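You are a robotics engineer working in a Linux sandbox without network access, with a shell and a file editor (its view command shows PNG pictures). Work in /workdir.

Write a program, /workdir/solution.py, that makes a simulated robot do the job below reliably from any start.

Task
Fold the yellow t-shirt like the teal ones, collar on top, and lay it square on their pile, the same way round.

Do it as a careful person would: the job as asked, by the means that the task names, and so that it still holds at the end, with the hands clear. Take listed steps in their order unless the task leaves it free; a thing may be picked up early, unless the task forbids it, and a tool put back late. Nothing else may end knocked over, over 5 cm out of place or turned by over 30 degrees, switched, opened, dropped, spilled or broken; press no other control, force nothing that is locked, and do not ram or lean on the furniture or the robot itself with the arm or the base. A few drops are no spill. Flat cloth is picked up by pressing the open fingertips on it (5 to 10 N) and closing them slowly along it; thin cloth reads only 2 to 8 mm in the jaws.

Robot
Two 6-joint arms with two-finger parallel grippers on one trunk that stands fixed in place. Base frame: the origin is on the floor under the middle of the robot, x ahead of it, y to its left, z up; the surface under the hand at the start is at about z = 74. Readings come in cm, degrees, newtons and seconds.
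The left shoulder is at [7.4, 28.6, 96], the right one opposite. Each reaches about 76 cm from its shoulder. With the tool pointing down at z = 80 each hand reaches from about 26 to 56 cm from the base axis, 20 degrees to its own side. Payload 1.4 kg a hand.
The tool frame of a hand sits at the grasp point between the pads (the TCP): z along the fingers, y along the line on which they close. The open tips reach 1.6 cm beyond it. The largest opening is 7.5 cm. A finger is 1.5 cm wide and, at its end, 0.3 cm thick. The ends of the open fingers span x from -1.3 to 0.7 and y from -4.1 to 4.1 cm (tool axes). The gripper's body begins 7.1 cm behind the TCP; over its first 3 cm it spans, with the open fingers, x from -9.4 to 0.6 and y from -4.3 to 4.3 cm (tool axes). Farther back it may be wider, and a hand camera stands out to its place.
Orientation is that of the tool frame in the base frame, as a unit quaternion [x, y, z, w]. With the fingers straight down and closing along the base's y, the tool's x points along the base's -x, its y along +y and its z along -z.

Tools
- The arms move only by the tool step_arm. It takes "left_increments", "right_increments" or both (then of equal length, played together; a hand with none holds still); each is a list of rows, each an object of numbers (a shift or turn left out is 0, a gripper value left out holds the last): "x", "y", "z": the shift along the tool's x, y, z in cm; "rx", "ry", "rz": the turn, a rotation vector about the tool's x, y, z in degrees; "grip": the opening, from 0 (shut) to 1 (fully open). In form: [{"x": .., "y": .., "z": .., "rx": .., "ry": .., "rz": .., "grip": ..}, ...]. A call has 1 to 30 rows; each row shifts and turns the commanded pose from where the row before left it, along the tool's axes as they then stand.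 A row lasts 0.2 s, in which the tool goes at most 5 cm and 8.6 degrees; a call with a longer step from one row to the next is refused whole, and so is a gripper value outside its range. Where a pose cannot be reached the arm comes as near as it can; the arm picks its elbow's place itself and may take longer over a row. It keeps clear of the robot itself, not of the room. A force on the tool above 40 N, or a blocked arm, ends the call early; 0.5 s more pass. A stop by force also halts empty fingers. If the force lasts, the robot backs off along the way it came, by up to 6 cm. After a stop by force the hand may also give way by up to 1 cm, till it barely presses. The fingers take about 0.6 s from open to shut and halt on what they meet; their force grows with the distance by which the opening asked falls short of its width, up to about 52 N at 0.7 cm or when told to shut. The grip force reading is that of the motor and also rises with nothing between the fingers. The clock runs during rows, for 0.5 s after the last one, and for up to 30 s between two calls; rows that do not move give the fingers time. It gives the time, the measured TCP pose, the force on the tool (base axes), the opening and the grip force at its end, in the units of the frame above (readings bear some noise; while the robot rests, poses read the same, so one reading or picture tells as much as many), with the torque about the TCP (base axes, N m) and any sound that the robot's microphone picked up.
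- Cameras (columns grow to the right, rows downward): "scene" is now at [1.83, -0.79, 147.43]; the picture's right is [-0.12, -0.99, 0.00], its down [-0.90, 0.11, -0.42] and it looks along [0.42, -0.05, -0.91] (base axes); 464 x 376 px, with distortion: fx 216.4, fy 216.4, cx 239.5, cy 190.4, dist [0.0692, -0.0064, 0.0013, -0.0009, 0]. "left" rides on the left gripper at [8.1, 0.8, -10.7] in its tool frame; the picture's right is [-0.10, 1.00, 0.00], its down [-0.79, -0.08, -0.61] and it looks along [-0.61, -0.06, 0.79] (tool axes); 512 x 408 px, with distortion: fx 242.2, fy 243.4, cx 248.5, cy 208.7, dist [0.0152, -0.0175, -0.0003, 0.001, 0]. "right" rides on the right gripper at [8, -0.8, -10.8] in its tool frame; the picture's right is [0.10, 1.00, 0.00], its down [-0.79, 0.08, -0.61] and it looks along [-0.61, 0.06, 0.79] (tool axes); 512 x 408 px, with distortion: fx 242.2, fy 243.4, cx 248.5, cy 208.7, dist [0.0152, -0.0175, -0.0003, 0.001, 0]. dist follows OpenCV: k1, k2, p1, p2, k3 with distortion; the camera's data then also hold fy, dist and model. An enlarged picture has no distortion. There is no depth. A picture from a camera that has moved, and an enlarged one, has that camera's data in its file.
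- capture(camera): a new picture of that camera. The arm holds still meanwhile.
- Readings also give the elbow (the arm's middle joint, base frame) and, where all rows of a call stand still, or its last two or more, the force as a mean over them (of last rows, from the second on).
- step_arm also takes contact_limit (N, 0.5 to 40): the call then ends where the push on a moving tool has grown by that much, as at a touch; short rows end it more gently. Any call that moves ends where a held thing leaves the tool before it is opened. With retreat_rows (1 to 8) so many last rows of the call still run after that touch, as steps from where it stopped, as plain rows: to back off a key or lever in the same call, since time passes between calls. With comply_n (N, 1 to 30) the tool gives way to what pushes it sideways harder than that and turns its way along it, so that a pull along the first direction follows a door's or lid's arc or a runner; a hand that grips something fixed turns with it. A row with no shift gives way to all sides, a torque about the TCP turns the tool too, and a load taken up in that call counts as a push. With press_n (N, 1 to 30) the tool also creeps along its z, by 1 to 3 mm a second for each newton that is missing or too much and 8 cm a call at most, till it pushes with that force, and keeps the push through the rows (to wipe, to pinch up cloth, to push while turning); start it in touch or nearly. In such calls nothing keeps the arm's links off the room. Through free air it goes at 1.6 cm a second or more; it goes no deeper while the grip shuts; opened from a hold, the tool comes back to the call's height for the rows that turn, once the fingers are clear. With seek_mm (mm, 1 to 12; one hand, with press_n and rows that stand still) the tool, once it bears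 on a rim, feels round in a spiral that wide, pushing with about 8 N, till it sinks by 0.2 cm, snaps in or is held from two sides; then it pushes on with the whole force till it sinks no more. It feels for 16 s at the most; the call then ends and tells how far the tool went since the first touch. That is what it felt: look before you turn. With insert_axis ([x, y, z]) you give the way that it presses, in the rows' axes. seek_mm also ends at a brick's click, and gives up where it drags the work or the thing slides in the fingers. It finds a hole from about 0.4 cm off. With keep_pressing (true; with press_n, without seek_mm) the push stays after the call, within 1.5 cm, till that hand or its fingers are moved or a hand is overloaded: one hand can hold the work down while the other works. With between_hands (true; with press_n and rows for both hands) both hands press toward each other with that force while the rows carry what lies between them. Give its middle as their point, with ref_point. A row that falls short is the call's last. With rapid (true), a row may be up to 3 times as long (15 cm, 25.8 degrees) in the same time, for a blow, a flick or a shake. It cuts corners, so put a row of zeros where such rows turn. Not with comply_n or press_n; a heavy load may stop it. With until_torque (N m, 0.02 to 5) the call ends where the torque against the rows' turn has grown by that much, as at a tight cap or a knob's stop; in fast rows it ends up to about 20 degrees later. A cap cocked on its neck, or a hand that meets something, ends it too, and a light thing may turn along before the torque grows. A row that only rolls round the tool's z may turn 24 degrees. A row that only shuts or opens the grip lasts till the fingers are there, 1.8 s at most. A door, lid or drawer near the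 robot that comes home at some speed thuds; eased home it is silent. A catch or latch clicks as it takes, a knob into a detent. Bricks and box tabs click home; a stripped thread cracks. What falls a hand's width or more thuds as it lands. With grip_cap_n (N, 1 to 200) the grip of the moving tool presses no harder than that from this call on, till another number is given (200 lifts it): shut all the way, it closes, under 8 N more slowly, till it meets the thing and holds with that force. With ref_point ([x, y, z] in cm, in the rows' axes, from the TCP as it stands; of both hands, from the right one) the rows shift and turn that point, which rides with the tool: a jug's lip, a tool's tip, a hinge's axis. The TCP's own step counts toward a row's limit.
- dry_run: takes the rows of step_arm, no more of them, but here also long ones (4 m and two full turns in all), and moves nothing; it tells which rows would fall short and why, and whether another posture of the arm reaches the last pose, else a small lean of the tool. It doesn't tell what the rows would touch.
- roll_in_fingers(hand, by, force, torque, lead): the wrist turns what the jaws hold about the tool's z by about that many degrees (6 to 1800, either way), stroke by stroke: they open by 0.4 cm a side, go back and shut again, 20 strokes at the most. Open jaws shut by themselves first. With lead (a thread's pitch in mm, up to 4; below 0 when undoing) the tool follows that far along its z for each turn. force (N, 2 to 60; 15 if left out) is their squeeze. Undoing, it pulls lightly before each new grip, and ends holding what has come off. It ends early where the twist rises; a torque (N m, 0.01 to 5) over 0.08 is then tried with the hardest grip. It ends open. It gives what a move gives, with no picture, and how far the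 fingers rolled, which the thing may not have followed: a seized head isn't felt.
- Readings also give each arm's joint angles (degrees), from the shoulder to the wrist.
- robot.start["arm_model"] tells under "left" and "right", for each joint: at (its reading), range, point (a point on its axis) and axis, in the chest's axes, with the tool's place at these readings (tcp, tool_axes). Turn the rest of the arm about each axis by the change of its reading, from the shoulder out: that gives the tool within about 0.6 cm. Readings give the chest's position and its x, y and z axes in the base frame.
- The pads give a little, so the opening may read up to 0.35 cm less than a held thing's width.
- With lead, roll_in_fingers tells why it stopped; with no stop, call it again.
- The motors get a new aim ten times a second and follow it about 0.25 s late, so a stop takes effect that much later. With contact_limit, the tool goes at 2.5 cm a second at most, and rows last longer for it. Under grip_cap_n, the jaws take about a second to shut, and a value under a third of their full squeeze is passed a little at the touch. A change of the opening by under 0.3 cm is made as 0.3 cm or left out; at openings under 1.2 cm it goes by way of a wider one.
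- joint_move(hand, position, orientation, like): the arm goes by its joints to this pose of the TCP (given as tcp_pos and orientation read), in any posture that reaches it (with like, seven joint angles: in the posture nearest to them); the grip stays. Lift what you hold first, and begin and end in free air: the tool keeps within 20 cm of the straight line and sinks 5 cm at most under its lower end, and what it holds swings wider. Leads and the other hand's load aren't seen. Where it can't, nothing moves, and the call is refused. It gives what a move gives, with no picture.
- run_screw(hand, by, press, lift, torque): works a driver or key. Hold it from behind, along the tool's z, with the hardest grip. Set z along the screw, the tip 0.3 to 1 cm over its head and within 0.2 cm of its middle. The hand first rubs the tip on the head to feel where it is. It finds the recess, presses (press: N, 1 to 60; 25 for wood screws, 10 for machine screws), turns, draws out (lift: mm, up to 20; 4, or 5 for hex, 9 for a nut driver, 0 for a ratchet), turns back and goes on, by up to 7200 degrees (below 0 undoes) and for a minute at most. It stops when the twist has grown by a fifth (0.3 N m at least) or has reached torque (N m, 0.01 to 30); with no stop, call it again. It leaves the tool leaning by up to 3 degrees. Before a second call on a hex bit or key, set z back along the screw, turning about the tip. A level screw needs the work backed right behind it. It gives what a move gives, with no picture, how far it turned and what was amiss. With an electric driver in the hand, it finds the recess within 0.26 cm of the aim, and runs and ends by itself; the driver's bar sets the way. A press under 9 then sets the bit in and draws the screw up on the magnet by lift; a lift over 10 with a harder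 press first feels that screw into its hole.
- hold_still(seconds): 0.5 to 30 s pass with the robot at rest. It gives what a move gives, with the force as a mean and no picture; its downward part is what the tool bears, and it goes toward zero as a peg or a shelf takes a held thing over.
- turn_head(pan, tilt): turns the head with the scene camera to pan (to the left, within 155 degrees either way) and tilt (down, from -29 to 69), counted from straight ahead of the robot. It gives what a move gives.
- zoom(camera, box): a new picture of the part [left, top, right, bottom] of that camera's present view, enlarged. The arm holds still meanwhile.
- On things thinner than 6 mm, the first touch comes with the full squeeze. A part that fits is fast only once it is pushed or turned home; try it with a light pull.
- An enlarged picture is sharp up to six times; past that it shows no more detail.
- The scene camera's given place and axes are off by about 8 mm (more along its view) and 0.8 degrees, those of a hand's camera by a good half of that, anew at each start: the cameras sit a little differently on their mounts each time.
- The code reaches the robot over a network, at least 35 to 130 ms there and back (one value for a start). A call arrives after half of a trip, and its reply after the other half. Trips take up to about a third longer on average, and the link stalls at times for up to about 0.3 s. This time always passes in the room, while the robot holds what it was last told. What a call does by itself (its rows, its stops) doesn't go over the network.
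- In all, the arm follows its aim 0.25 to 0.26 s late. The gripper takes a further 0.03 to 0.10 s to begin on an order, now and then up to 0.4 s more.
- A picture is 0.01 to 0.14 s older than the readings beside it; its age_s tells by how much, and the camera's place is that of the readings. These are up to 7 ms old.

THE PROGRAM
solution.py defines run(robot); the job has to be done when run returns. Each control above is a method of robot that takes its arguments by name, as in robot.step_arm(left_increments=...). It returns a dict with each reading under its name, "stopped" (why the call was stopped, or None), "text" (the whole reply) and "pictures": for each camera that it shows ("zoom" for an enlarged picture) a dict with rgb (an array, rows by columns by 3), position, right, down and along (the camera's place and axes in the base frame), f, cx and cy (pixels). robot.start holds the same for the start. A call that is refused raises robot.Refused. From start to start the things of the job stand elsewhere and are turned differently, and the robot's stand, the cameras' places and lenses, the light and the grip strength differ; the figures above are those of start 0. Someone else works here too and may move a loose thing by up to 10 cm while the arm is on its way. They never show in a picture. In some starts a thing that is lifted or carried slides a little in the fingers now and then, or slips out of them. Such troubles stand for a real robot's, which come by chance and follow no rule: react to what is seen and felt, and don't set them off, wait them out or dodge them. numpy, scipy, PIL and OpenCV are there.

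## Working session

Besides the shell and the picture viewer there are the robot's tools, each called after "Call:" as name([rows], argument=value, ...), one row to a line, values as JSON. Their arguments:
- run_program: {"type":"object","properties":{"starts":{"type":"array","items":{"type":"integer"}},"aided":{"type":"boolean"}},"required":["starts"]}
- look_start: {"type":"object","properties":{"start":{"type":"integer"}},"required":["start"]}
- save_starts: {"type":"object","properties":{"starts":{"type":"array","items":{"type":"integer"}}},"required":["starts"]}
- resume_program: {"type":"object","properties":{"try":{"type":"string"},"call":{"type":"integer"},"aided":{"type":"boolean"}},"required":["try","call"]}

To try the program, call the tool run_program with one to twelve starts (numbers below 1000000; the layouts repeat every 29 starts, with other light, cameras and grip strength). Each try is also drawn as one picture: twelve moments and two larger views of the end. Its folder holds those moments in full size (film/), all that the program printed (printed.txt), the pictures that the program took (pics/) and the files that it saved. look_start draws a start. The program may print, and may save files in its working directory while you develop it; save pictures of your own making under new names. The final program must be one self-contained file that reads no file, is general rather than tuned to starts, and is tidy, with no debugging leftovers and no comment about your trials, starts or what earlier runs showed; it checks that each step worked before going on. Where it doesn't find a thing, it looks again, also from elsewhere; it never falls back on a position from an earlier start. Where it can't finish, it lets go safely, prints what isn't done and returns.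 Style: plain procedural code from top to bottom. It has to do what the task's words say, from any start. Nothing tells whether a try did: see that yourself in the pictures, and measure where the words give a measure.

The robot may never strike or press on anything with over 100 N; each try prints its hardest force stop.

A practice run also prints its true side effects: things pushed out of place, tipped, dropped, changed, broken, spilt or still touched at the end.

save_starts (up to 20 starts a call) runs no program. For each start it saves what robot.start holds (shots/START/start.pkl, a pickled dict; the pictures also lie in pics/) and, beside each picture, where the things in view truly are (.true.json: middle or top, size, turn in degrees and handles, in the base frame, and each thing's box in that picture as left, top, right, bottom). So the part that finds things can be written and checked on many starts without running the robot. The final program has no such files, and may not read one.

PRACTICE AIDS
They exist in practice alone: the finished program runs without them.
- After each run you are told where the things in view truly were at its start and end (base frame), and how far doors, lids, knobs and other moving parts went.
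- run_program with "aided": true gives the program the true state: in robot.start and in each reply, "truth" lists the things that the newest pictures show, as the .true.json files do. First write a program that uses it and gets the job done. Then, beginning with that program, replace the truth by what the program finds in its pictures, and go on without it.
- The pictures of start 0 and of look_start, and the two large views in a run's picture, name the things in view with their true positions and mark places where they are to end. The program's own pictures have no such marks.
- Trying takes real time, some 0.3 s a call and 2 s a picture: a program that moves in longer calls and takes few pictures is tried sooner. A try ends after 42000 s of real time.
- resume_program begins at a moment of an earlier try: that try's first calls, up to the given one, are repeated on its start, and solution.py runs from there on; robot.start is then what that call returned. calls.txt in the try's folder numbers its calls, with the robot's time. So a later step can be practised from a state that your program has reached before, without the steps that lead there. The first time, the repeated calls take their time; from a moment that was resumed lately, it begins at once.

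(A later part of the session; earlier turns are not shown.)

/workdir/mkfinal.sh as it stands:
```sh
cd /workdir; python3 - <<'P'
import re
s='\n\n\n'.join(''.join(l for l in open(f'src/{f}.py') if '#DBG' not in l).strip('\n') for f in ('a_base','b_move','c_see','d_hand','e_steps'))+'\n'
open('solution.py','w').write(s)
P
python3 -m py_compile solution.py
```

```bash
cd /workdir && sed -i '43s/labels, count =/labels, _ =/' src/c_see.py && sh mkfinal.sh && wc solution.py && cat solution.py
```

```text
  878  5429 40871 solution.py
"""Fold the yellow t-shirt and lay it, collar up, on the pile of teal ones."""
import cv2
import numpy as np
from scipy import ndimage, optimize
from scipy.spatial.transform import Rotation

HANDS = ("left", "right")
SIDE = {"left": 1, "right": -1}
SHOULDER = {hand: np.array([6.0, 30 * SIDE[hand], 96]) for hand in HANDS}
UP = np.array([0.0, 0.0, 1.0])
TABLE = 74.0
TIP = np.array([-0.3, 0.0, 1.6])  # middle of the fingertips, in the tool frame
FULL_OPENING = 7.5
CELL = 0.2
MAP_X, MAP_Y = np.meshgrid(np.arange(8, 92, CELL), np.arange(-85, 60, CELL), indexing="ij")

# Left halves of two outlines as (u toward the collar, v to the left): a spread shirt from
# the middle of its hem, and a folded one from its centre.
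SPREAD = np.array([(0, 15.1), (23.3, 15.1), (21.9, 18.7), (30.1, 23.8), (36.4, 12.6), (38.2, 9), (40.2, 5), (38.7, 2)])
FOLDED = np.array([(-9.7, 3), (-9.2, 7.7), (-8.0, 8.6), (6.3, 8.6), (8.2, 6.8), (9.3, 4.5), (8.8, 2)])
SLEEVE_SPAN, HALF_WIDTH, FOLDED_LENGTH, PILE_HEIGHT = 46.6, 9.0, 19.9, 4.0
CLEAR_SPOTS = (30, -55), (17, -58), (30, -14), (40, -45)  # where the right hand waits while the head looks at the pile

state = {}


class Trouble(Exception):
    """A step did not go as planned."""


# ---------------------------------------------------------------- geometry
# A pose is (fingertip position, tool axes); a frame is (origin, heading).


def unit(heading):
    return np.array([np.cos(np.radians(heading)), np.sin(np.radians(heading)), 0.0])


def heading_of(vector):
    return np.degrees(np.arctan2(vector[1], vector[0]))


def turn(vector):
    return Rotation.from_rotvec(np.radians(vector)).as_matrix()


def turn_between(a, b):
    return np.degrees(Rotation.from_matrix(a.T @ b).as_rotvec())


def blend(a, b, t):
    return a @ turn(turn_between(a, b) * t)


def leaning(lean, toward):
    return turn(lean * unit(toward - 90))


def tool(yaw, lean=0, toward=0):
    """Tool axes: fingers down, turned by yaw, then pointed by lean toward a heading."""
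    return leaning(lean, toward) @ turn(yaw * UP) @ np.diag([-1.0, 1.0, -1.0])


def place(frame, u, v, height=0.0):
    """The point u along and v to the left in a frame, so high over the table."""
    origin, heading = frame
    return np.array([origin[0], origin[1], TABLE + height]) + u * unit(heading) + v * unit(heading + 90)


def local(frame, points):
    origin, heading = frame
    return (np.asarray(points)[..., :2] - origin[:2]) @ np.array([unit(heading)[:2], unit(heading + 90)[:2]]).T


def joints(hand, pose):
    """The arm's joint angles at a pose, and the length by which it could stretch further."""
    tip, axes = pose
    side = SIDE[hand]
    wrist = tip - axes @ (TIP + [4.41, 0, 16.64]) - SHOULDER[hand]
    azimuth = heading_of(wrist)
    out, across, fingers = unit(azimuth), unit(azimuth + 90), axes[:, 2]
    link = fingers - across * (fingers @ across)
    link /= np.linalg.norm(link)
    ahead, above = (wrist - 7.39 * link) @ out - 2, (wrist - 7.39 * link)[2]
    span, upper, fore = np.hypot(ahead, above), 26.4, 25.22
    a = np.degrees(np.arccos(np.clip((upper**2 + span**2 - fore**2) / (2 * upper * span), -1, 1)))
    b = np.degrees(np.arccos(np.clip((fore**2 + span**2 - upper**2) / (2 * fore * span), -1, 1)))
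    shoulder, elbow = 90 - heading_of((ahead, above)) - a, 13.75 + a + b
    pitch = 180 - heading_of((-link[2], link @ out)) - shoulder - elbow
    swing = 90 + side * np.degrees(np.arcsin(fingers @ across))
    front = np.cross(link, across)
    roll = side * heading_of((-axes[:, 0] @ front, axes[:, 0] @ np.cross(fingers, front)))
    return np.array([-side * azimuth, shoulder, elbow, pitch, swing, roll]), upper + fore - span


def in_reach(hand, pose):
    angles, slack = joints(hand, pose)
    return slack > 1.0 and angles[2] < 170 and abs(angles[3]) < 85 and abs(angles[4] - 90) < 84


def within_reach(hand, tip, axes):
    """The pose, with its fingers pointed away from the shoulder and rolled as far as it takes to reach it."""
    outward = heading_of(tip - SHOULDER[hand])
    poses = ((tip, leaning(lean, outward) @ axes) for lean in range(60))
    tip, axes = next((pose for pose in poses if in_reach(hand, pose)), (tip, axes))
    roll = joints(hand, (tip, axes))[0][5]
    return tip, axes @ turn(SIDE[hand] * (roll - np.clip(roll, -115, 115)) * UP)


# ------------------------------------------------------------------ motion


def reading(hand, name):
    return state["reading"][f"{hand}_{name}"]


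def measured(hand):
    axes = Rotation.from_quat(reading(hand, "orientation")).as_matrix()
    return np.array(reading(hand, "tcp_pos")) + axes @ TIP, axes


def rows_along(hand, path):
    """Rows for step_arm through (tip, axes) or (tip, axes, opening), from the hand's present aim."""
    rows, (tip, axes) = [], state["aim"][hand]
    for next_tip, next_axes, *opening in path:
        shift = axes.T @ (next_tip - next_axes @ TIP - tip + axes @ TIP)
        row = dict(zip(("x", "y", "z", "rx", "ry", "rz"), map(float, [*shift, *turn_between(axes, next_axes)])))
        if opening:
            row["grip"] = float(opening[0]) / FULL_OPENING
        rows.append(row)
        tip, axes = next_tip, next_axes
    return rows


def play(paths, leeway=1, **options):
    """Run the hands' paths together; raise Trouble where they are stopped or fall short."""
    for first in range(0, len(next(iter(paths.values()))), 30):
        part = {hand: path[first:first + 30] for hand, path in paths.items()}
        rows = {f"{hand}_increments": rows_along(hand, path) for hand, path in part.items()}
        state["reading"] = state["robot"].step_arm(**rows, **options)
        fault = state["reading"]["stopped"]
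        for hand, path in part.items():
            (tip, axes), (true_tip, true_axes) = path[-1][:2], measured(hand)
            if "press_n" in options:
                sunk = (true_tip - tip) @ axes[:, 2] + max(0.0, reading(hand, "wrist_force")[2]) / 14
                tip = tip + sunk * axes[:, 2]
            lag = max(np.linalg.norm(tip - true_tip) / 2.5, np.linalg.norm(turn_between(axes, true_axes)) / 5)
            if lag > (2 if "press_n" in options else leeway):
                fault = fault or f"the {hand} hand fell short of its aim"
            if "press_n" not in options and (tip[2] > TABLE + 3.5 or lag > 1):
                trust = 1.0 if lag > 0.35 else 0.5
                tip, axes = tip + trust * (true_tip - tip), blend(axes, true_axes, trust)
            state["aim"][hand] = tip, axes
        if fault:
            state["aim"].update({hand: measured(hand) for hand in part})
            raise Trouble(fault)


def fractions(count):
    return np.arange(1, count + 1) / count


def line(start, end, count, *opening):
    return [(start[0] + (end[0] - start[0]) * t, blend(start[1], end[1], t), *opening) for t in fractions(count)]


def route(stops, *opening, step=4.6):
    """Straight paths from the present aims through stops, each a pose for every moving hand."""
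    paths, last = {hand: [] for hand in stops[0]}, state["aim"]
    for stop in stops:
        stop, count = {hand: within_reach(hand, *pose) for hand, pose in stop.items()}, 1
        for hand, (tip, axes) in stop.items():
            angle = np.linalg.norm(turn_between(last[hand][1], axes))
            count = max(count, int(np.ceil(max(np.linalg.norm(tip - last[hand][0]) / step, angle / 8.3))))
        for hand in stop:
            paths[hand] += line(last[hand], stop[hand], count, *opening)
        last = stop
    return paths


def shifted(poses, shift):
    return {hand: (pose[0] + shift, pose[1]) for hand, pose in poses.items()}


def aims(hands=HANDS):
    return {hand: state["aim"][hand] for hand in hands}


def park(right=(33, -29)):
    """Lift the hands and take them out of the head camera's view of the work."""
    lifted, aside = {}, {}
    for hand, spot in zip(HANDS, ((33, 33), right)):
        (tip, axes), spot = state["aim"][hand], np.array([*spot, TABLE + 17])
        if np.linalg.norm(tip - spot) > 2:
            lifted[hand], aside[hand] = (tip + max(0.0, TABLE + 11 - tip[2]) * UP, axes), (spot, tool(0))
    if aside:
        play(route([lifted, aside]))


# ------------------------------------------------------------------ vision
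# The head camera's pictures are laid out as maps of the table. Each hand camera then
# tells where its fingertips are on that map, which takes out the errors of both.


def project(picture, points):
    rays = np.asarray(points, float) - picture["position"]
    depth = np.maximum(rays @ picture["along"], 1e-3)
    x, y = rays @ picture["right"] / depth, rays @ picture["down"] / depth
    k1, k2, p1, p2, k3 = picture.get("dist", np.zeros(5))
    r2 = np.minimum(x * x + y * y, 3)
    radial = 1 + r2 * (k1 + r2 * (k2 + r2 * k3))
    x, y = x * radial + 2 * p1 * x * y + p2 * (r2 + 2 * x * x), y * radial + p1 * (r2 + 2 * y * y) + 2 * p2 * x * y
    return np.stack([picture["cx"] + picture["f"] * x, picture["cy"] + picture.get("fy", picture["f"]) * y], -1)


def rays_of(picture, pixels):
    lens = np.array([[picture["f"], 0, picture["cx"]], [0, picture.get("fy", picture["f"]), picture["cy"]], [0, 0, 1]])
    dist = np.array(picture.get("dist", np.zeros(5)))
    flat = cv2.undistortPoints(np.array(pixels, float).reshape(-1, 1, 2), lens, dist).reshape(-1, 2)
    return flat[:, :1] * picture["right"] + flat[:, 1:] * picture["down"] + picture["along"]


def colours(picture):
    """Masks of the yellow and teal cloth and of the pale table, whatever the colour of the light."""
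    red, green, blue = np.log(cv2.GaussianBlur(picture["rgb"], (0, 0), 0.8) + 8.0).transpose(2, 0, 1)
    greenness, warmth, bright = green - red, green - blue, red > np.log(100)
    plain = bright & (np.abs(greenness + 0.1) < 0.22) & (warmth < 0.35)
    cast = (np.median(greenness[plain]), np.median(warmth[plain])) if plain.sum() > 2000 else (-0.13, 0.17)
    greenness, warmth = greenness - cast[0], warmth - cast[1]
    teal = (greenness > 0.27) & (green > np.log(30))
    yellow = (warmth > 0.37) & (warmth + greenness > 0.2) & (red > np.log(45)) & ~teal
    return {"yellow": yellow, "teal": teal, "pale": bright & ~yellow & ~teal}


def on_map(picture, mask, height):
    pixels = project(picture, np.stack([MAP_X, MAP_Y, np.full_like(MAP_X, TABLE + height)], -1)).astype("f4")
    return cv2.remap(mask.astype("f4"), pixels[..., 0], pixels[..., 1], cv2.INTER_LINEAR) > 0.5


def largest(mask):
    labels, _ = ndimage.label(ndimage.binary_opening(mask, iterations=2))
    return ndimage.binary_fill_holes(labels == 1 + np.argmax(np.bincount(labels.ravel(), minlength=2)[1:]))


def cells(mask):
    return np.c_[MAP_X[mask], MAP_Y[mask]]


def distance_field(mask):
    outside, inside = (cv2.distanceTransform(m.astype("u1"), cv2.DIST_L2, cv2.DIST_MASK_PRECISE) for m in (~mask, mask))
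    return np.where(mask, 0.5 - inside, outside - 0.5).astype(float) * CELL


def sample(grid, points):
    index = [(points[..., 0] - MAP_X[0, 0]) / CELL, (points[..., 1] - MAP_Y[0, 0]) / CELL]
    return ndimage.map_coordinates(grid, index, order=1, mode="nearest")


def zoom_on(centre, half):
    scene = state["scene"]
    corners = project(scene, [[centre[0] + a, centre[1] + b, TABLE + 1] for a in (-half, half) for b in (-half, half)])
    size = scene["rgb"].shape[1::-1]
    box = [*np.clip(corners.min(0), 0, size), *np.clip(corners.max(0), 0, size)]
    picture = state["robot"].zoom(camera="scene", box=[int(edge) for edge in box])["pictures"]["zoom"]
    return {**picture, "position": picture["position"] + state["head_error"] * UP}


def footprint(picture, colour, heights):
    """Where on the map the picture shows that colour at all of these heights; notes what the robot hides."""
    masks = colours(picture)
    dark = ndimage.binary_opening(~np.any(list(masks.values()), axis=0), iterations=8)
    state["hidden"] = ndimage.binary_dilation(on_map(picture, dark, heights[0]) | on_map(picture, dark, heights[-1]), iterations=4)
    return largest(np.all([on_map(picture, masks[colour], height) for height in heights], axis=0))


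def find(colour, heights=(0.4,)):
    """Footprint of the cloth of that colour, from a wide picture and then a close one."""
    for pan in (None, 20, -45, -15):
        if pan is not None:
            state["robot"].turn_head(pan=pan, tilt=65)
        state["scene"] = state["robot"].capture(camera="scene")["pictures"]["scene"]
        points = cells(footprint(state["scene"], colour, heights))
        if len(points) > 1500:
            low, high = points.min(0), points.max(0)
            mask = footprint(zoom_on((low + high) / 2, max(high - low) / 2 + 5), colour, heights)
            if mask.sum() > 1500:
                return mask
    raise Trouble(f"no {colour} shirt is in view")


def extent(points, axis, low, high):
    """The ends, along one axis, of the points that lie between low and high on the other."""
    band = points[(points[:, 1 - axis] > min(low, high)) & (points[:, 1 - axis] < max(low, high)), axis]
    if len(band) < 20:
        raise Trouble("the cloth is not where its outline should be")
    return np.percentile(band, [0.5, 99.5]) + [-0.15, 0.15]


def edge_near(mask, point, inward):
    """Where the line through a point, followed inward, first meets the shape."""
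    points = point + np.arange(-6, 6, 0.05)[:, None] * inward
    inside = sample(mask.astype(float), points) > 0.5
    if inside[0] or not inside.any():
        raise Trouble("the edge of the cloth is not where it should be")
    return points[np.argmax(inside)]


def square_frame(mask):
    """Frame (middle of the near edge, heading) and length of an oblong shape that points roughly ahead."""
    points = cells(mask)
    if len(points) < 1000:
        raise Trouble("the cloth is not in view")
    frame = points.mean(0), 0.0
    for _ in range(4):
        inside = local(frame, points)
        near, far = extent(inside, 0, -7, 7)
        along = np.linspace(near + 3.5, far - 5, 10)
        edges = np.array([extent(inside, 1, u - 0.5, u + 0.5) for u in along])
        slope, middle = np.polyfit(along, edges.mean(1), 1)
        frame = place(frame, 0, middle), frame[1] + np.degrees(np.arctan(slope))
    return (place(frame, near, 0), frame[1]), far - near


def outline(half, left=np.inf, right=np.inf):
    """A whole outline from its left half, cut off so far to either side."""
    return np.clip(np.vstack([half, half[::-1] * [1, -1]]), [-np.inf, -right], [np.inf, left])


def filled(corners):
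    pixels = np.round((corners - [MAP_X[0, 0], MAP_Y[0, 0]]) / CELL).astype("i4")
    return cv2.fillPoly(np.zeros(MAP_X.shape, "u1"), [pixels[:, ::-1].copy()], 1) > 0


def fit_outline(mask, corners, headings, origin=None):
    """Lay an outline on a shape that may be partly hidden.

    Gives its frame, the share of the outline that is seen and how far the shape sticks out of it."""
    if mask.sum() < 1500:
        raise Trouble("the cloth is not in view")
    anchor = np.array([35.0, 0.0])
< truncated lines 342-560 >

    centre = place(frame, 20, 0)
    shift = goal()[0] - centre
    if abs(shift[0]) + abs(frame[1]) / 3 < 3 and abs(shift[1]) < 2.5:
        return False
    u, spots = 20 + 8 * shift[0] / max(np.linalg.norm(shift), 3), {}
    for hand in HANDS:
        v, yaw = min(12 * SIDE[hand], corners[:, 1].max() - 2.5), frame[1] - 15 * SIDE[hand]
        spots[hand] = place(frame, u, v, 0.2), tool(yaw, 15, yaw)
    press_on(mask, spots, 3.0, 6)
    slide(HANDS, (centre, frame[1]), goal())
    return True


def take_sleeve_across(hand, mask, frame):
    """Take a cuff across the back, which folds that whole side over with it.

    The cuff rises toward the hem, which lifts the hem's corner, and then pulls that corner over."""
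    side, inside = SIDE[hand], local(frame, cells(mask)) * [1, SIDE[hand]]

    def pose(u, v, height, yaw, lean, toward):
        return place(frame, u, side * v, height), tool(frame[1] + side * yaw, lean, frame[1] + side * toward)

    other, own = extent(inside, 1, 26, 30)
    second = other > -11.5
    fold = HALF_WIDTH + second * 0.6 * (other + HALF_WIDTH)
    flare = second * np.clip(other - extent(inside, 1, 1, 5)[0] + 0.3, -1, 1)
    # If the cuff is already on its way in, the hand takes whichever edge stands out most.
    v, u, yaw = (22.5, 28, 32) if own > 21 else max((own, 27, 5), (extent(inside, 1, 10, 14)[1], 12, 5))
    point, axes = pose(u, v, 0.2, yaw, 6, yaw)
    inward = -side * axes[:, 1]
    edge = edge_near(mask, point, inward)
    pinch(mask, {hand: (edge, inward, axes)}, 3.2, 2.3)

    u, v = local(frame, edge + 2.3 * inward) * [1, side]
    bend = np.interp(v, [12, 19], [0.3, 2.2])
    goal = on_readings({hand: pose(u + 0.7 + 0.6 * flare, 2 * fold + bend - v, 2.7, 19, 32, -8)})
    (start, first), (end, last), path = state["aim"][hand], goal[hand], []
    for t in fractions(14):
        across, arch = 0.35 * t + 0.65 * (1 - np.cos(np.pi * t)) / 2, 0.41 * np.linalg.norm(end - start)
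        tip = start + (end - start) * [across, across, t**3] + arch * np.sin(np.pi * t) * UP
        tip += np.interp(t, [0, 0.15, 0.45, 0.78, 1], [0, -1.5, -2.2, 0.3, 0]) * unit(frame[1])
        path.append(within_reach(hand, tip, blend(first, last, t)))
    carry({hand: path})
    stroke_off(goal, unit(frame[1] - 90 * side), 2.3, ((0, 0), (0.3, 0), (1.1, -0.3), (2.2, -0.5), (3.2, -0.4), (3.8, 1), (3.8, 4), (3, 7)))


def fold_side(hand):
    mask = find("yellow")
    before, after = (outline(SPREAD, *[HALF_WIDTH] * (HANDS.index(hand) + done)) for done in (0, 1))
    frame, seen, excess = fit_outline(mask, after, (-15, 15))
    if seen > 0.45 and excess < 2.5:
        return True
    frame, seen, excess = fit_outline(mask, before, range(-90, 91, 45))
    if seen < 0.5 or excess > 4:
        raise Trouble("the shirt does not lie flat")
    frame = fit_outline(mask, outline(SPREAD), [frame[1]], frame[0])[0]
    if not square_up(mask, frame, before):
        take_sleeve_across(hand, mask, frame)
    park()
    return False


# --------------------------------------------------------------- cross fold


def turn_round(mask):
    """Turn the strip a quarter turn further toward collar first; tells whether it had to be moved."""
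    strip = outline(SPREAD, HALF_WIDTH, HALF_WIDTH)
    frame, seen, excess = fit_outline(mask, strip, state["heading"] + np.array([-40, 0, 40]))
    if seen < 0.4 or excess > 6:
        raise Trouble("the folded sides have come undone")
    centre, heading = place(frame, 19.5, 0), frame[1]
    first = heading > -58
    goal = clear_of_pile((ahead_of_robot(44), -90.0) if first else (ahead_of_robot(46), -180.0), [(0, 0)], 24, 7)
    if abs(heading + 180) < 12 and np.linalg.norm(goal[0] - centre) < 4:
        return False
    v, yaws = (5.7, (0, 90)) if first else (-5.7, (90, 180))
    lean = np.interp(crowding(), [0.5, 4], [15, 21])
    spots = {hand: (place((centre, heading), -7.5 * SIDE[hand], v * SIDE[hand], 0.2), tool(yaw, lean, yaw))
             for hand, yaw in zip(HANDS, max(heading, -180) + np.array(yaws))}
    press_on(mask, spots, 1.5, 5, height=0.5)
    state["heading"] = (heading + goal[1]) / 2
    slide(HANDS, (centre, heading), goal)
    return True


def lay_collar_on_hem(mask):
    """Take the strip by its shoulders, draw it toward the robot and lay the collar on the hem."""
    frame, _ = square_frame(mask)
    heading, inside, grips = frame[1], local(frame, cells(mask)), {}

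    def axes(hand, lean, apart):
        # The closer the fingertips, the further the wrists lean away from each other.
        yaw, apart = heading - 90 * SIDE[hand], apart - crowding()
        return leaning(lean, heading + 180) @ tool(yaw, np.interp(apart, [10, 14], [31, 20.5]), yaw)

    def stop(u, v, height, lean):
        apart = across["left"] - across["right"]
        return on_readings({hand: (place(frame, u, v + across[hand], height), axes(hand, lean, apart)) for hand in HANDS})

    shoulders = extent(inside, 1, 3, 6)
    span = max(np.ptp(shoulders) - 3.9, 12)
    for hand in HANDS:
        v = shoulders.mean() + span / 2 * SIDE[hand]
        u = extent(inside, 0, v, v + 0.8 * SIDE[hand])[0]
        grips[hand] = place(frame, u, v, 0.2), unit(heading), axes(hand, -7, span)
    pinch(mask, grips, 4.4, 3.3, height=0.5)
    across = {hand: local(frame, tip_on_map(hand))[1] + 0.8 * SIDE[hand] for hand in HANDS}
    back = (ahead_of_robot(20.5) - frame[0])[0]
    carry(route([stop(3, 0, 4, 0), stop(0, 0, 12, -8), stop(back, 0, 15.5, -20)], step=3))

    lying = local(frame, cells(footprint(zoom_on(place(frame, 15, 0), 20), "yellow", [0.6])))
    hem = extent(lying, 0, -6, 6)[1]
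    # The collar goes a little to the left, since it creeps to the right on the way onto the pile.
    aside = np.clip(extent(lying, 1, hem - 5, hem - 1.5).mean() - shoulders.mean(), -3, 3) + 0.8
    end = stop(hem - 1.3, aside, 2.8, 32)
    # The way is low enough that the sleeves cannot swing open, and high enough not to drag the lower half.
    way = (22, 14, -5), (16, 10.3, 12), (6.5, 10.3, 25), (2.9, 7, 30)
    carry(route([*(stop(hem - short, aside * min(1, 6 / short), height, lean) for short, height, lean in way), end], step=3.5))
    stroke_off(end, unit(heading), 2.5, ((0.1, 0), (0.3, 0), (1, -0.1), (2, -0.3), (3, -0.3), (3.5, 1.2), (3.5, 4), (2.5, 7)))


def fold_in_half():
    mask = find("yellow")
    if max(cv2.minAreaRect(cells(mask).astype("f4"))[1]) < FOLDED_LENGTH + 4:
        return True
    if not turn_round(mask):
        lay_collar_on_hem(mask)
    park()
    return False


# ------------------------------------------------------------ onto the pile

# Where the hand halts to look: how far to the left of the pile's middle and how high, the same
# for the shirt's trailing edge, and the twist of the hand for each degree that this edge is turned.
# Lower, the shirt would drag the top of the pile along; higher, its upper half would slump.
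HALTS = (12, 8.5, 23.3, 1.2, 1.3), (4.8, 12.2, 15.5, 2.0, 1.0), (-1.2, 13.3, 11.9, 4.2, 1.0)
PATS = (7, 6.5), (-2.5, -6.8), (4.5, -6.8)


def find_packet(floor):
    """Footprint and frame of the folded shirt, whose outline is learnt when it is first seen."""
    mask = find("yellow", (floor + 0.5, floor + (2.5 if floor else 1.5)))
    if "packet" not in state:
        frame, length = square_frame(mask)
        rim = cv2.convexHull(local(frame, cells(mask)).astype("f4"))[:, 0]
        state.update(packet=rim - [length / 2, 0], heading=frame[1])
    frame, seen, excess = fit_outline(mask, state["packet"], state["heading"] + np.array([-15, 15]))
    if seen < 0.4 or excess > 3.5:
        raise Trouble("the folded shirt has lost its shape")
    state["heading"] = frame[1]
    return mask, frame


def line_up(mask, frame, target):
    """Slide the folded shirt to the left of the pile, in line with it; tells whether it had to be moved."""
    u, v = local(target, frame[0])
    slack = 1 + 0.7 * state["slides"]
    if abs(u) < 1.3 * slack and 23 < v < 28 and abs(frame[1] - target[1]) < 6 * slack:
        return False
    goal = place(target, 0, 25), target[1]
    yaw = heading_of(goal[0] - SHOULDER["right"]) + frame[1] - goal[1]
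    lean = np.interp(frame[0][0], [24, 32, 44, 60], [-18, 0, 0, 25])
    press_on(mask, {"right": (place(frame, -0.3, 0, 0.9), tool(yaw, lean, yaw))}, FULL_OPENING, 4, height=1.0)
    state["heading"] = (frame[1] + goal[1]) / 2
    slide(["right"], frame, goal, 6 if state["slides"] else 3)
    state["slides"] += 1
    return True


def trailing_edge(target, height):
    """Where the middle of the drawn shirt's left edge lies in the pile's frame, and how it is turned."""
    points = local(target, cells(footprint(zoom_on(place(target, 0, 8), 22), "yellow", [height])))
    left = extent(points, 1, -12, 12)[1]
    near, far = extent(points, 0, left - 7, left)
    along = np.linspace(near + 2.5, far - 4, 10)
    slope, middle = np.polyfit(along, [extent(points, 1, u - 0.5, u + 0.5)[1] for u in along], 1)
    return far - max(far - near, FOLDED_LENGTH - 1) / 2, middle, np.degrees(np.arctan(slope))


def draw_onto_pile(mask, frame, floor):
    """Draw the folded shirt by the middle of its right edge up onto the pile; a twist of the hand steers it."""
    target, twist = state["target"], 0.0
    pitch = np.clip(2 * (target[0][0] - 35), -15, 20)
    along = np.interp(pitch, [-12, 20], [-0.5, 1.4])

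    def axes(heading, lean):
        return leaning(lean, heading + 90) @ tool(heading, pitch, heading)

    def stop(u, v, height, lean):
        tip = place(target, u, v, height) - state["offset"]["right"]
        poses = [(tip, axes(target[1] + twist, angle)) for angle in range(lean, -40, -1)]
        return {"right": next((pose for pose in poses if in_reach("right", pose)), poses[-1])}

    inward = unit(frame[1] + 90)
    edge = edge_near(mask, place(frame, 0.9 + 0.03 * pitch, -HALF_WIDTH, floor + 0.2), inward)
    pinch(mask, {"right": (edge, inward, axes(frame[1], 12))}, 4.6, 3.6, height=floor + 1)
    if not floor and was_moved(zoom_on(target[0], 22), "teal", state["pile"], 2.5):
        raise Trouble("the pile was moved")

    u, v = local(target, tip_on_map("right"))
    stops, lags, surplus, state["drawn"] = [stop(u, v - 2, floor + 3, 25)], [], 0.0, True
    for v, height, edge_v, edge_height, gain in [halt for halt in HALTS if halt[0] < v + 3] or HALTS[-1:]:
        carry(route([*stops, stop(along, v - 0.68 * surplus, height + 0.35 * surplus, 30)], step=2.3))
        ahead, left, skew = trailing_edge(target, edge_height)
        stops, twist = [], np.clip(twist - gain * (skew - 1), -30, 30)
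        along += 0.3 * np.clip(0.75 - ahead - 0.18 * skew, -2, 2)
        lags.append(np.clip(surplus + left - edge_v, -1.2, 2))
        surplus = np.mean(lags)

    # The shirt comes down taut, like a lid that is hinged on the pile's left edge.
    v = np.interp(pitch, [-15, -5, 15], [-6.4, -6.7, -6.9]) - surplus
    way = (3.3 + 0.3 * surplus, 12.9 + 0.3 * surplus, 23), (1.3, 10, 14), (0, PILE_HEIGHT + 2.3, 3)
    arc = [stop(along, v + short, height, lean) for short, height, lean in way]
    carry(route(arc, step=1.5))
    stroke_off(arc[-1], unit(target[1] + twist - 90), 4.6, ((0.8, 0), (1.8, 0), (2.3, 0.1), (2.8, 0.6), (3.2, 2), (3.2, 5)))


def pat_flat(frame):
    """Pat down the edges of the shirt on the pile, where the fingers have puffed them up."""
    stops, yaw = [], heading_of(frame[0] - SHOULDER["right"])
    for u, v in PATS:
        spot = place(frame, u, v, PILE_HEIGHT + 7)
        above = on_readings({"right": (spot, tool(yaw, np.interp(spot[0], [23, 32], [-24, 0]), yaw))})
        stops += [shifted(above, -depth * UP) for depth in (0, 3, 4.6, 4.6, 0)]
    play(route(stops, 1.5, step=3.2))


def lay_on_pile():
    if state["drawn"]:
        park(right=state["clear"])
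        mask, frame = find_packet(PILE_HEIGHT)
        (u, v), skew = local(state["target"], frame[0]), frame[1] - state["target"][1]
        if v < 2:
            if abs(u) > 2.5 or v < -3 or abs(skew) > 15:
                raise Trouble("the shirt does not lie square on the pile")
            if state["patted"]:
                return True
            state["patted"] = True
            pat_flat(state["target"])
            return False
        if v < 13:
            draw_onto_pile(mask, frame, PILE_HEIGHT)
            return False
    pile = find_pile()
    clear_of_stand = np.interp(pile[0][0], [27.5, 30], [0.5, 0])
    state.update(target=(place(pile, clear_of_stand, 0), pile[1]), drawn=False)
    park(right=CLEAR_SPOTS[0])
    mask, frame = find_packet(0)
    if not line_up(mask, frame, state["target"]):
        draw_onto_pile(mask, frame, 0)
    return False


# --------------------------------------------------------------------- job


def look_round():
    """Find the pile and the shirt, and set the map's scale by the span of the sleeves."""
    find_pile()
    park()
    mask = find("yellow")
    frame, seen, _ = fit_outline(mask, outline(SPREAD), range(-90, 91, 45))
    shortfall = SLEEVE_SPAN / np.ptp(extent(local(frame, cells(mask)), 1, 29, 31)) - 1
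    if seen > 0.6 and abs(shortfall) < 0.06:
        state["head_error"] = shortfall * (state["scene"]["position"][2] - TABLE)
    return True


def let_go():
    """Open the fingers and take the hands away."""
    for _ in range(3):
        state["reading"] = state["robot"].hold_still(seconds=0.5)
        state["aim"] = {hand: measured(hand) for hand in HANDS}
        try:
            play(route([shifted(aims(), 0.8 * UP)], 3.5, step=0.3))
            park()
            return
        except (Trouble, state["robot"].Refused) as trouble:
            print(f"While letting go: {trouble}")


# Each step looks first. It returns True if it sees its work done, and else does the next part of it.
STEPS = (
    ("finding the shirts", look_round),
    ("folding the left side", fold_side, "left"),
    ("folding the right side", fold_side, "right"),
    ("folding it in half", fold_in_half),
    ("laying it on the pile", lay_on_pile),
)


def complete(name, step, *arguments):
    """Repeat a step until it sees its work done; tells whether it got there."""
    troubles = 0
    for _ in range(10):
        try:
            if step(*arguments):
                return True
        except (Trouble, state["robot"].Refused) as trouble:
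            print(f"While {name}: {trouble}")
            let_go()
            troubles += 1
            if troubles == 5:
                break
    return False


def run(robot):
    state.update(robot=robot, heading=0.0, head_error=0.0, clear=CLEAR_SPOTS[0], slides=0, drawn=False, patted=False)
    state.update(mounts={hand: [] for hand in HANDS}, offset={hand: np.zeros(3) for hand in HANDS})
    state["reading"] = robot.turn_head(pan=-15, tilt=65)
    state["aim"] = {hand: measured(hand) for hand in HANDS}
    for number, step in enumerate(STEPS):
        if not complete(*step):
            print("Not done:", ", ".join(name for name, *_ in STEPS[number:]))
            return
```

Call:
run_program(starts=[295,298,300,303,304,305,306,311,312,314,316,317])

```text
start 295: the program ran to its end; ended at 150 s after 124 calls; force stops 0; side effects: none; picture: runs/054_start295/film.png
truly, at the start (base frame, cm): yellow t-shirt middle [41.9, -0.3, 74.2], its own corners (two of the hem, then the upper outer ends) [[18.2, -9.7, 74.2], [25.8, 19.4, 74.2], [57.5, 19.4, 74.3], [45.8, -25.2, 74.3]], the middle of its top edge [59.3, -4.9, 74.2], 100% lying open; folded teal t-shirt middle [31.3, -44.4, 77.0], turned -92.0 degrees; folded teal t-shirt middle [30.7, -44.0, 75.0], turned -95.0 degrees
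truly, at the end (base frame, cm): yellow t-shirt middle [30.2, -44.3, 79.5], its own corners (two of the hem, then the upper outer ends) [[38.2, -39.0, 78.7], [35.2, -51.1, 78.6], [34.4, -41.5, 79.8], [33.6, -43.7, 78.5]], the middle of its top edge [39.6, -47.4, 78.2], 28% lying open; folded teal t-shirt middle [31.3, -44.4, 77.0], turned -92.0 degrees; folded teal t-shirt middle [30.7, -44.0, 75.0], turned -95.0 degrees

start 298: the program ran to its end; ended at 150 s after 122 calls; force stops 0; side effects: none; picture: runs/054_start298/film.png
truly, at the start (base frame, cm): yellow t-shirt middle [52.4, 12.9, 74.2], its own corners (two of the hem, then the upper outer ends) [[30.2, 0.4, 74.2], [33.8, 30.3, 74.2], [65.2, 34.6, 74.3], [59.7, -11.1, 74.3]], the middle of its top edge [70.3, 10.8, 74.2], 100% lying open; folded teal t-shirt middle [46.3, -34.0, 77.0], turned -105.0 degrees; folded teal t-shirt middle [45.5, -33.4, 75.0], turned -108.0 degrees
truly, at the end (base frame, cm): yellow t-shirt middle [44.9, -35.1, 79.3], its own corners (two of the hem, then the upper outer ends) [[54.6, -31.6, 78.8], [48.7, -43.2, 78.6], [49.8, -33.6, 79.0], [47.6, -38.4, 78.6]], the middle of its top edge [54.3, -37.7, 78.2], 30% lying open; folded teal t-shirt middle [46.2, -34.1, 77.0], turned -105.0 degrees; folded teal t-shirt middle [45.5, -33.4, 75.0], turned -108.0 degrees

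start 300: the program ran to its end; ended at 148 s after 122 calls; force stops 0; side effects: none; picture: runs/054_start300/film.png
truly, at the start (base frame, cm): yellow t-shirt middle [42.3, -2.4, 74.2], its own corners (two of the hem, then the upper outer ends) [[20.9, -16.3, 74.2], [22.7, 13.8, 74.2], [53.7, 20.0, 74.3], [51.0, -26.0, 74.3]], the middle of its top edge [60.3, -3.5, 74.2], 100% lying open; folded teal t-shirt middle [26.2, -49.6, 77.0], turned -89.0 degrees; folded teal t-shirt middle [25.7, -49.1, 75.0], turned -92.0 degrees
truly, at the end (base frame, cm): yellow t-shirt middle [25.5, -48.9, 79.3], its own corners (two of the hem, then the upper outer ends) [[33.5, -43.4, 78.5], [32.4, -55.1, 78.6], [28.6, -45.2, 80.6], [26.8, -42.6, 79.4]], the middle of its top edge [35.0, -49.6, 78.3], 28% lying open; folded teal t-shirt middle [26.1, -50.9, 77.0], turned -89.0 degrees; folded teal t-shirt middle [25.7, -49.2, 75.0], turned -92.0 degrees

start 303: the program ran to its end; ended at 151 s after 122 calls; force stops 0; side effects: none; picture: runs/054_start303/film.png
truly, at the start (base frame, cm): yellow t-shirt middle [39.5, -7.4, 74.2], its own corners (two of the hem, then the upper outer ends) [[17.9, -20.8, 74.2], [20.2, 9.2, 74.2], [51.3, 14.8, 74.3], [47.8, -31.1, 74.3]], the middle of its top edge [57.4, -8.7, 74.2], 100% lying open; folded teal t-shirt middle [38.1, -48.0, 77.0], turned -60.0 degrees; folded teal t-shirt middle [37.2, -47.9, 75.0], turned -63.0 degrees
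truly, at the end (base frame, cm): yellow t-shirt middle [38.2, -48.5, 79.3], its own corners (two of the hem, then the upper outer ends) [[42.4, -39.8, 79.2], [46.7, -50.3, 78.7], [39.8, -43.8, 79.7], [38.5, -45.7, 78.5]], the middle of its top edge [45.2, -42.1, 78.3], 30% lying open; folded teal t-shirt middle [38.1, -48.0, 77.0], turned -60.0 degrees; folded teal t-shirt middle [37.2, -47.9, 75.0], turned -63.0 degrees

start 304: the program ran to its end; ended at 149 s after 122 calls; force stops 0; side effects: none; picture: runs/054_start304/film.png
truly, at the start (base frame, cm): yellow t-shirt middle [40.2, -8.7, 74.2], its own corners (two of the hem, then the upper outer ends) [[17.5, -20.1, 74.2], [22.5, 9.6, 74.2], [54.0, 12.3, 74.3], [46.3, -33.1, 74.3]], the middle of its top edge [57.9, -11.7, 74.2], 100% lying open; folded teal t-shirt middle [28.6, -54.8, 77.0], turned -85.0 degrees; folded teal t-shirt middle [28.0, -54.3, 75.0], turned -88.0 degrees
truly, at the end (base frame, cm): yellow t-shirt middle [27.9, -54.7, 79.4], its own corners (two of the hem, then the upper outer ends) [[35.2, -48.3, 78.8], [33.7, -59.8, 78.3], [32.2, -51.0, 79.2], [31.8, -55.9, 79.5]], the middle of its top edge [37.2, -54.5, 78.2], 29% lying open; folded teal t-shirt middle [28.6, -54.8, 77.0], turned -85.0 degrees; folded teal t-shirt middle [28.0, -54.3, 75.0], turned -88.0 degrees

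start 305: the program ran to its end; ended at 143 s after 122 calls; force stops 0; side effects: none; picture: runs/054_start305/film.png
truly, at the start (base frame, cm): yellow t-shirt middle [39.2, -10.5, 74.2], its own corners (two of the hem, then the upper outer ends) [[17.8, -24.3, 74.2], [19.7, 5.8, 74.2], [50.7, 11.8, 74.3], [47.8, -34.2, 74.3]], the middle of its top edge [57.1, -11.7, 74.2], 100% lying open; folded teal t-shirt middle [38.3, -50.9, 77.0], turned -98.0 degrees; folded teal t-shirt middle [37.6, -50.4, 75.0], turned -100.0 degrees
truly, at the end (base frame, cm): yellow t-shirt middle [37.4, -50.5, 79.4], its own corners (two of the hem, then the upper outer ends) [[45.5, -45.8, 78.7], [42.4, -57.5, 78.6], [41.5, -45.5, 80.4], [41.4, -52.9, 79.4]], the middle of its top edge [46.9, -52.8, 78.2], 27% lying open; folded teal t-shirt middle [38.3, -50.9, 77.0], turned -98.0 degrees; folded teal t-shirt middle [37.6, -50.4, 75.0], turned -100.0 degrees

start 306: the program ran to its end; ended at 155 s after 124 calls; force stops 0; side effects: none; picture: runs/054_start306/film.png
truly, at the start (base frame, cm): yellow t-shirt middle [46.6, 10.5, 74.2], its own corners (two of the hem, then the upper outer ends) [[22.5, 2.7, 74.2], [31.9, 31.3, 74.2], [63.5, 29.2, 74.3], [49.0, -14.5, 74.3]], the middle of its top edge [63.8, 4.9, 74.2], 100% lying open; folded teal t-shirt middle [44.7, -32.7, 77.0], turned -126.0 degrees; folded teal t-shirt middle [43.9, -31.6, 75.0], turned -129.0 degrees
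truly, at the end (base frame, cm): yellow t-shirt middle [43.4, -32.5, 79.3], its own corners (two of the hem, then the upper outer ends) [[53.7, -31.9, 78.7], [44.4, -41.6, 78.5], [48.6, -31.5, 79.1], [46.2, -35.4, 79.3]], the middle of its top edge [50.6, -38.9, 78.2], 30% lying open; folded teal t-shirt middle [44.2, -33.3, 77.0], turned -127.0 degrees; folded teal t-shirt middle [43.8, -31.6, 75.0], turned -129.0 degrees

start 311: the program ran to its end; ended at 147 s after 122 calls; force stops 0; side effects: none; picture: runs/054_start311/film.png
truly, at the start (base frame, cm): yellow t-shirt middle [39.1, -7.9, 74.2], its own corners (two of the hem, then the upper outer ends) [[19.3, -23.9, 74.2], [17.9, 6.2, 74.2], [48.1, 15.6, 74.3], [50.2, -30.4, 74.3]], the middle of its top edge [57.1, -7.1, 74.2], 100% lying open; folded teal t-shirt middle [28.8, -51.5, 77.0], turned -85.0 degrees; folded teal t-shirt middle [28.2, -51.0, 75.0], turned -88.0 degrees
truly, at the end (base frame, cm): yellow t-shirt middle [28.0, -51.9, 79.3], its own corners (two of the hem, then the upper outer ends) [[35.5, -46.6, 78.7], [33.8, -58.4, 78.6], [33.1, -48.4, 79.3], [31.3, -53.8, 78.8]], the middle of its top edge [38.1, -51.4, 78.2], 30% lying open; folded teal t-shirt middle [28.8, -51.6, 77.0], turned -85.0 degrees; folded teal t-shirt middle [28.2, -51.0, 75.0], turned -88.0 degrees

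start 312: the program ran to its end; ended at 150 s after 122 calls; force stops 0; side effects: none; picture: runs/054_start312/film.png
truly, at the start (base frame, cm): yellow t-shirt middle [39.4, 7.5, 74.2], its own corners (two of the hem, then the upper outer ends) [[16.7, -4.0, 74.2], [21.7, 25.7, 74.2], [53.2, 28.5, 74.3], [45.5, -16.9, 74.3]], the middle of its top edge [57.1, 4.5, 74.2], 100% lying open; folded teal t-shirt middle [27.2, -39.6, 77.0], turned -95.0 degrees; folded teal t-shirt middle [26.5, -39.1, 75.0], turned -98.0 degrees
truly, at the end (base frame, cm): yellow t-shirt middle [26.9, -39.6, 79.4], its own corners (two of the hem, then the upper outer ends) [[34.7, -34.7, 78.6], [33.1, -45.3, 79.2], [30.3, -36.8, 79.3], [28.7, -41.4, 78.6]], the middle of its top edge [36.5, -40.0, 78.2], 28% lying open; folded teal t-shirt middle [27.2, -39.6, 77.0], turned -95.0 degrees; folded teal t-shirt middle [26.5, -39.1, 75.0], turned -98.0 degrees

start 314: the program ran to its end; ended at 148 s after 124 calls; force stops 0; side effects: none; picture: runs/054_start314/film.png
truly, at the start (base frame, cm): yellow t-shirt middle [38.7, 7.2, 74.2], its own corners (two of the hem, then the upper outer ends) [[19.8, -9.8, 74.2], [16.8, 20.2, 74.2], [46.4, 31.2, 74.3], [51.1, -14.6, 74.3]], the middle of its top edge [56.6, 9.1, 74.2], 100% lying open; folded teal t-shirt middle [31.6, -41.0, 77.0], turned -85.0 degrees; folded teal t-shirt middle [31.0, -40.4, 75.0], turned -87.0 degrees
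truly, at the end (base frame, cm): yellow t-shirt middle [30.5, -41.1, 79.3], its own corners (two of the hem, then the upper outer ends) [[36.8, -34.2, 78.7], [37.7, -46.2, 78.7], [33.6, -36.5, 79.8], [35.7, -41.0, 78.5]], the middle of its top edge [40.3, -40.4, 78.2], 29% lying open; folded teal t-shirt middle [31.6, -41.0, 77.0], turned -85.0 degrees; folded teal t-shirt middle [31.0, -40.4, 75.0], turned -87.0 degrees

start 316: the program ran to its end; ended at 152 s after 122 calls; force stops 0; side effects: none; picture: runs/054_start316/film.png
truly, at the start (base frame, cm): yellow t-shirt middle [40.6, 8.9, 74.2], its own corners (two of the hem, then the upper outer ends) [[23.8, -10.2, 74.2], [17.3, 19.2, 74.2], [45.5, 33.5, 74.3], [55.4, -11.4, 74.3]], the middle of its top edge [58.2, 12.8, 74.2], 100% lying open; folded teal t-shirt middle [26.3, -28.8, 77.0], turned -87.0 degrees; folded teal t-shirt middle [25.7, -28.4, 75.0], turned -90.0 degrees
truly, at the end (base frame, cm): yellow t-shirt middle [25.7, -28.4, 79.4], its own corners (two of the hem, then the upper outer ends) [[32.2, -22.7, 78.6], [32.5, -34.0, 78.6], [28.5, -24.1, 80.4], [29.4, -27.2, 78.6]], the middle of its top edge [35.6, -28.2, 78.2], 28% lying open; folded teal t-shirt middle [26.3, -28.8, 77.0], turned -87.0 degrees; folded teal t-shirt middle [25.7, -28.4, 75.0], turned -90.0 degrees

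start 317: the program ran to its end; ended at 144 s after 112 calls; force stops 0; side effects: none; picture: runs/054_start317/film.png
truly, at the start (base frame, cm): yellow t-shirt middle [43.2, 0.5, 74.2], its own corners (two of the hem, then the upper outer ends) [[22.8, -14.8, 74.2], [22.5, 15.3, 74.2], [53.1, 23.6, 74.3], [53.5, -22.4, 74.3]], the middle of its top edge [61.2, 0.7, 74.2], 100% lying open; folded teal t-shirt middle [40.6, -44.7, 77.0], turned -52.0 degrees; folded teal t-shirt middle [39.6, -45.3, 75.0], turned -55.0 degrees
truly, at the end (base frame, cm): yellow t-shirt middle [40.1, -45.5, 79.4], its own corners (two of the hem, then the upper outer ends) [[43.3, -36.5, 78.7], [47.9, -46.8, 78.5], [41.6, -39.8, 79.3], [44.2, -44.8, 78.9]], the middle of its top edge [48.2, -39.9, 78.2], 29% lying open; folded teal t-shirt middle [40.6, -44.7, 77.0], turned -52.0 degrees; folded teal t-shirt middle [39.6, -45.3, 75.0], turned -55.0 degrees
```

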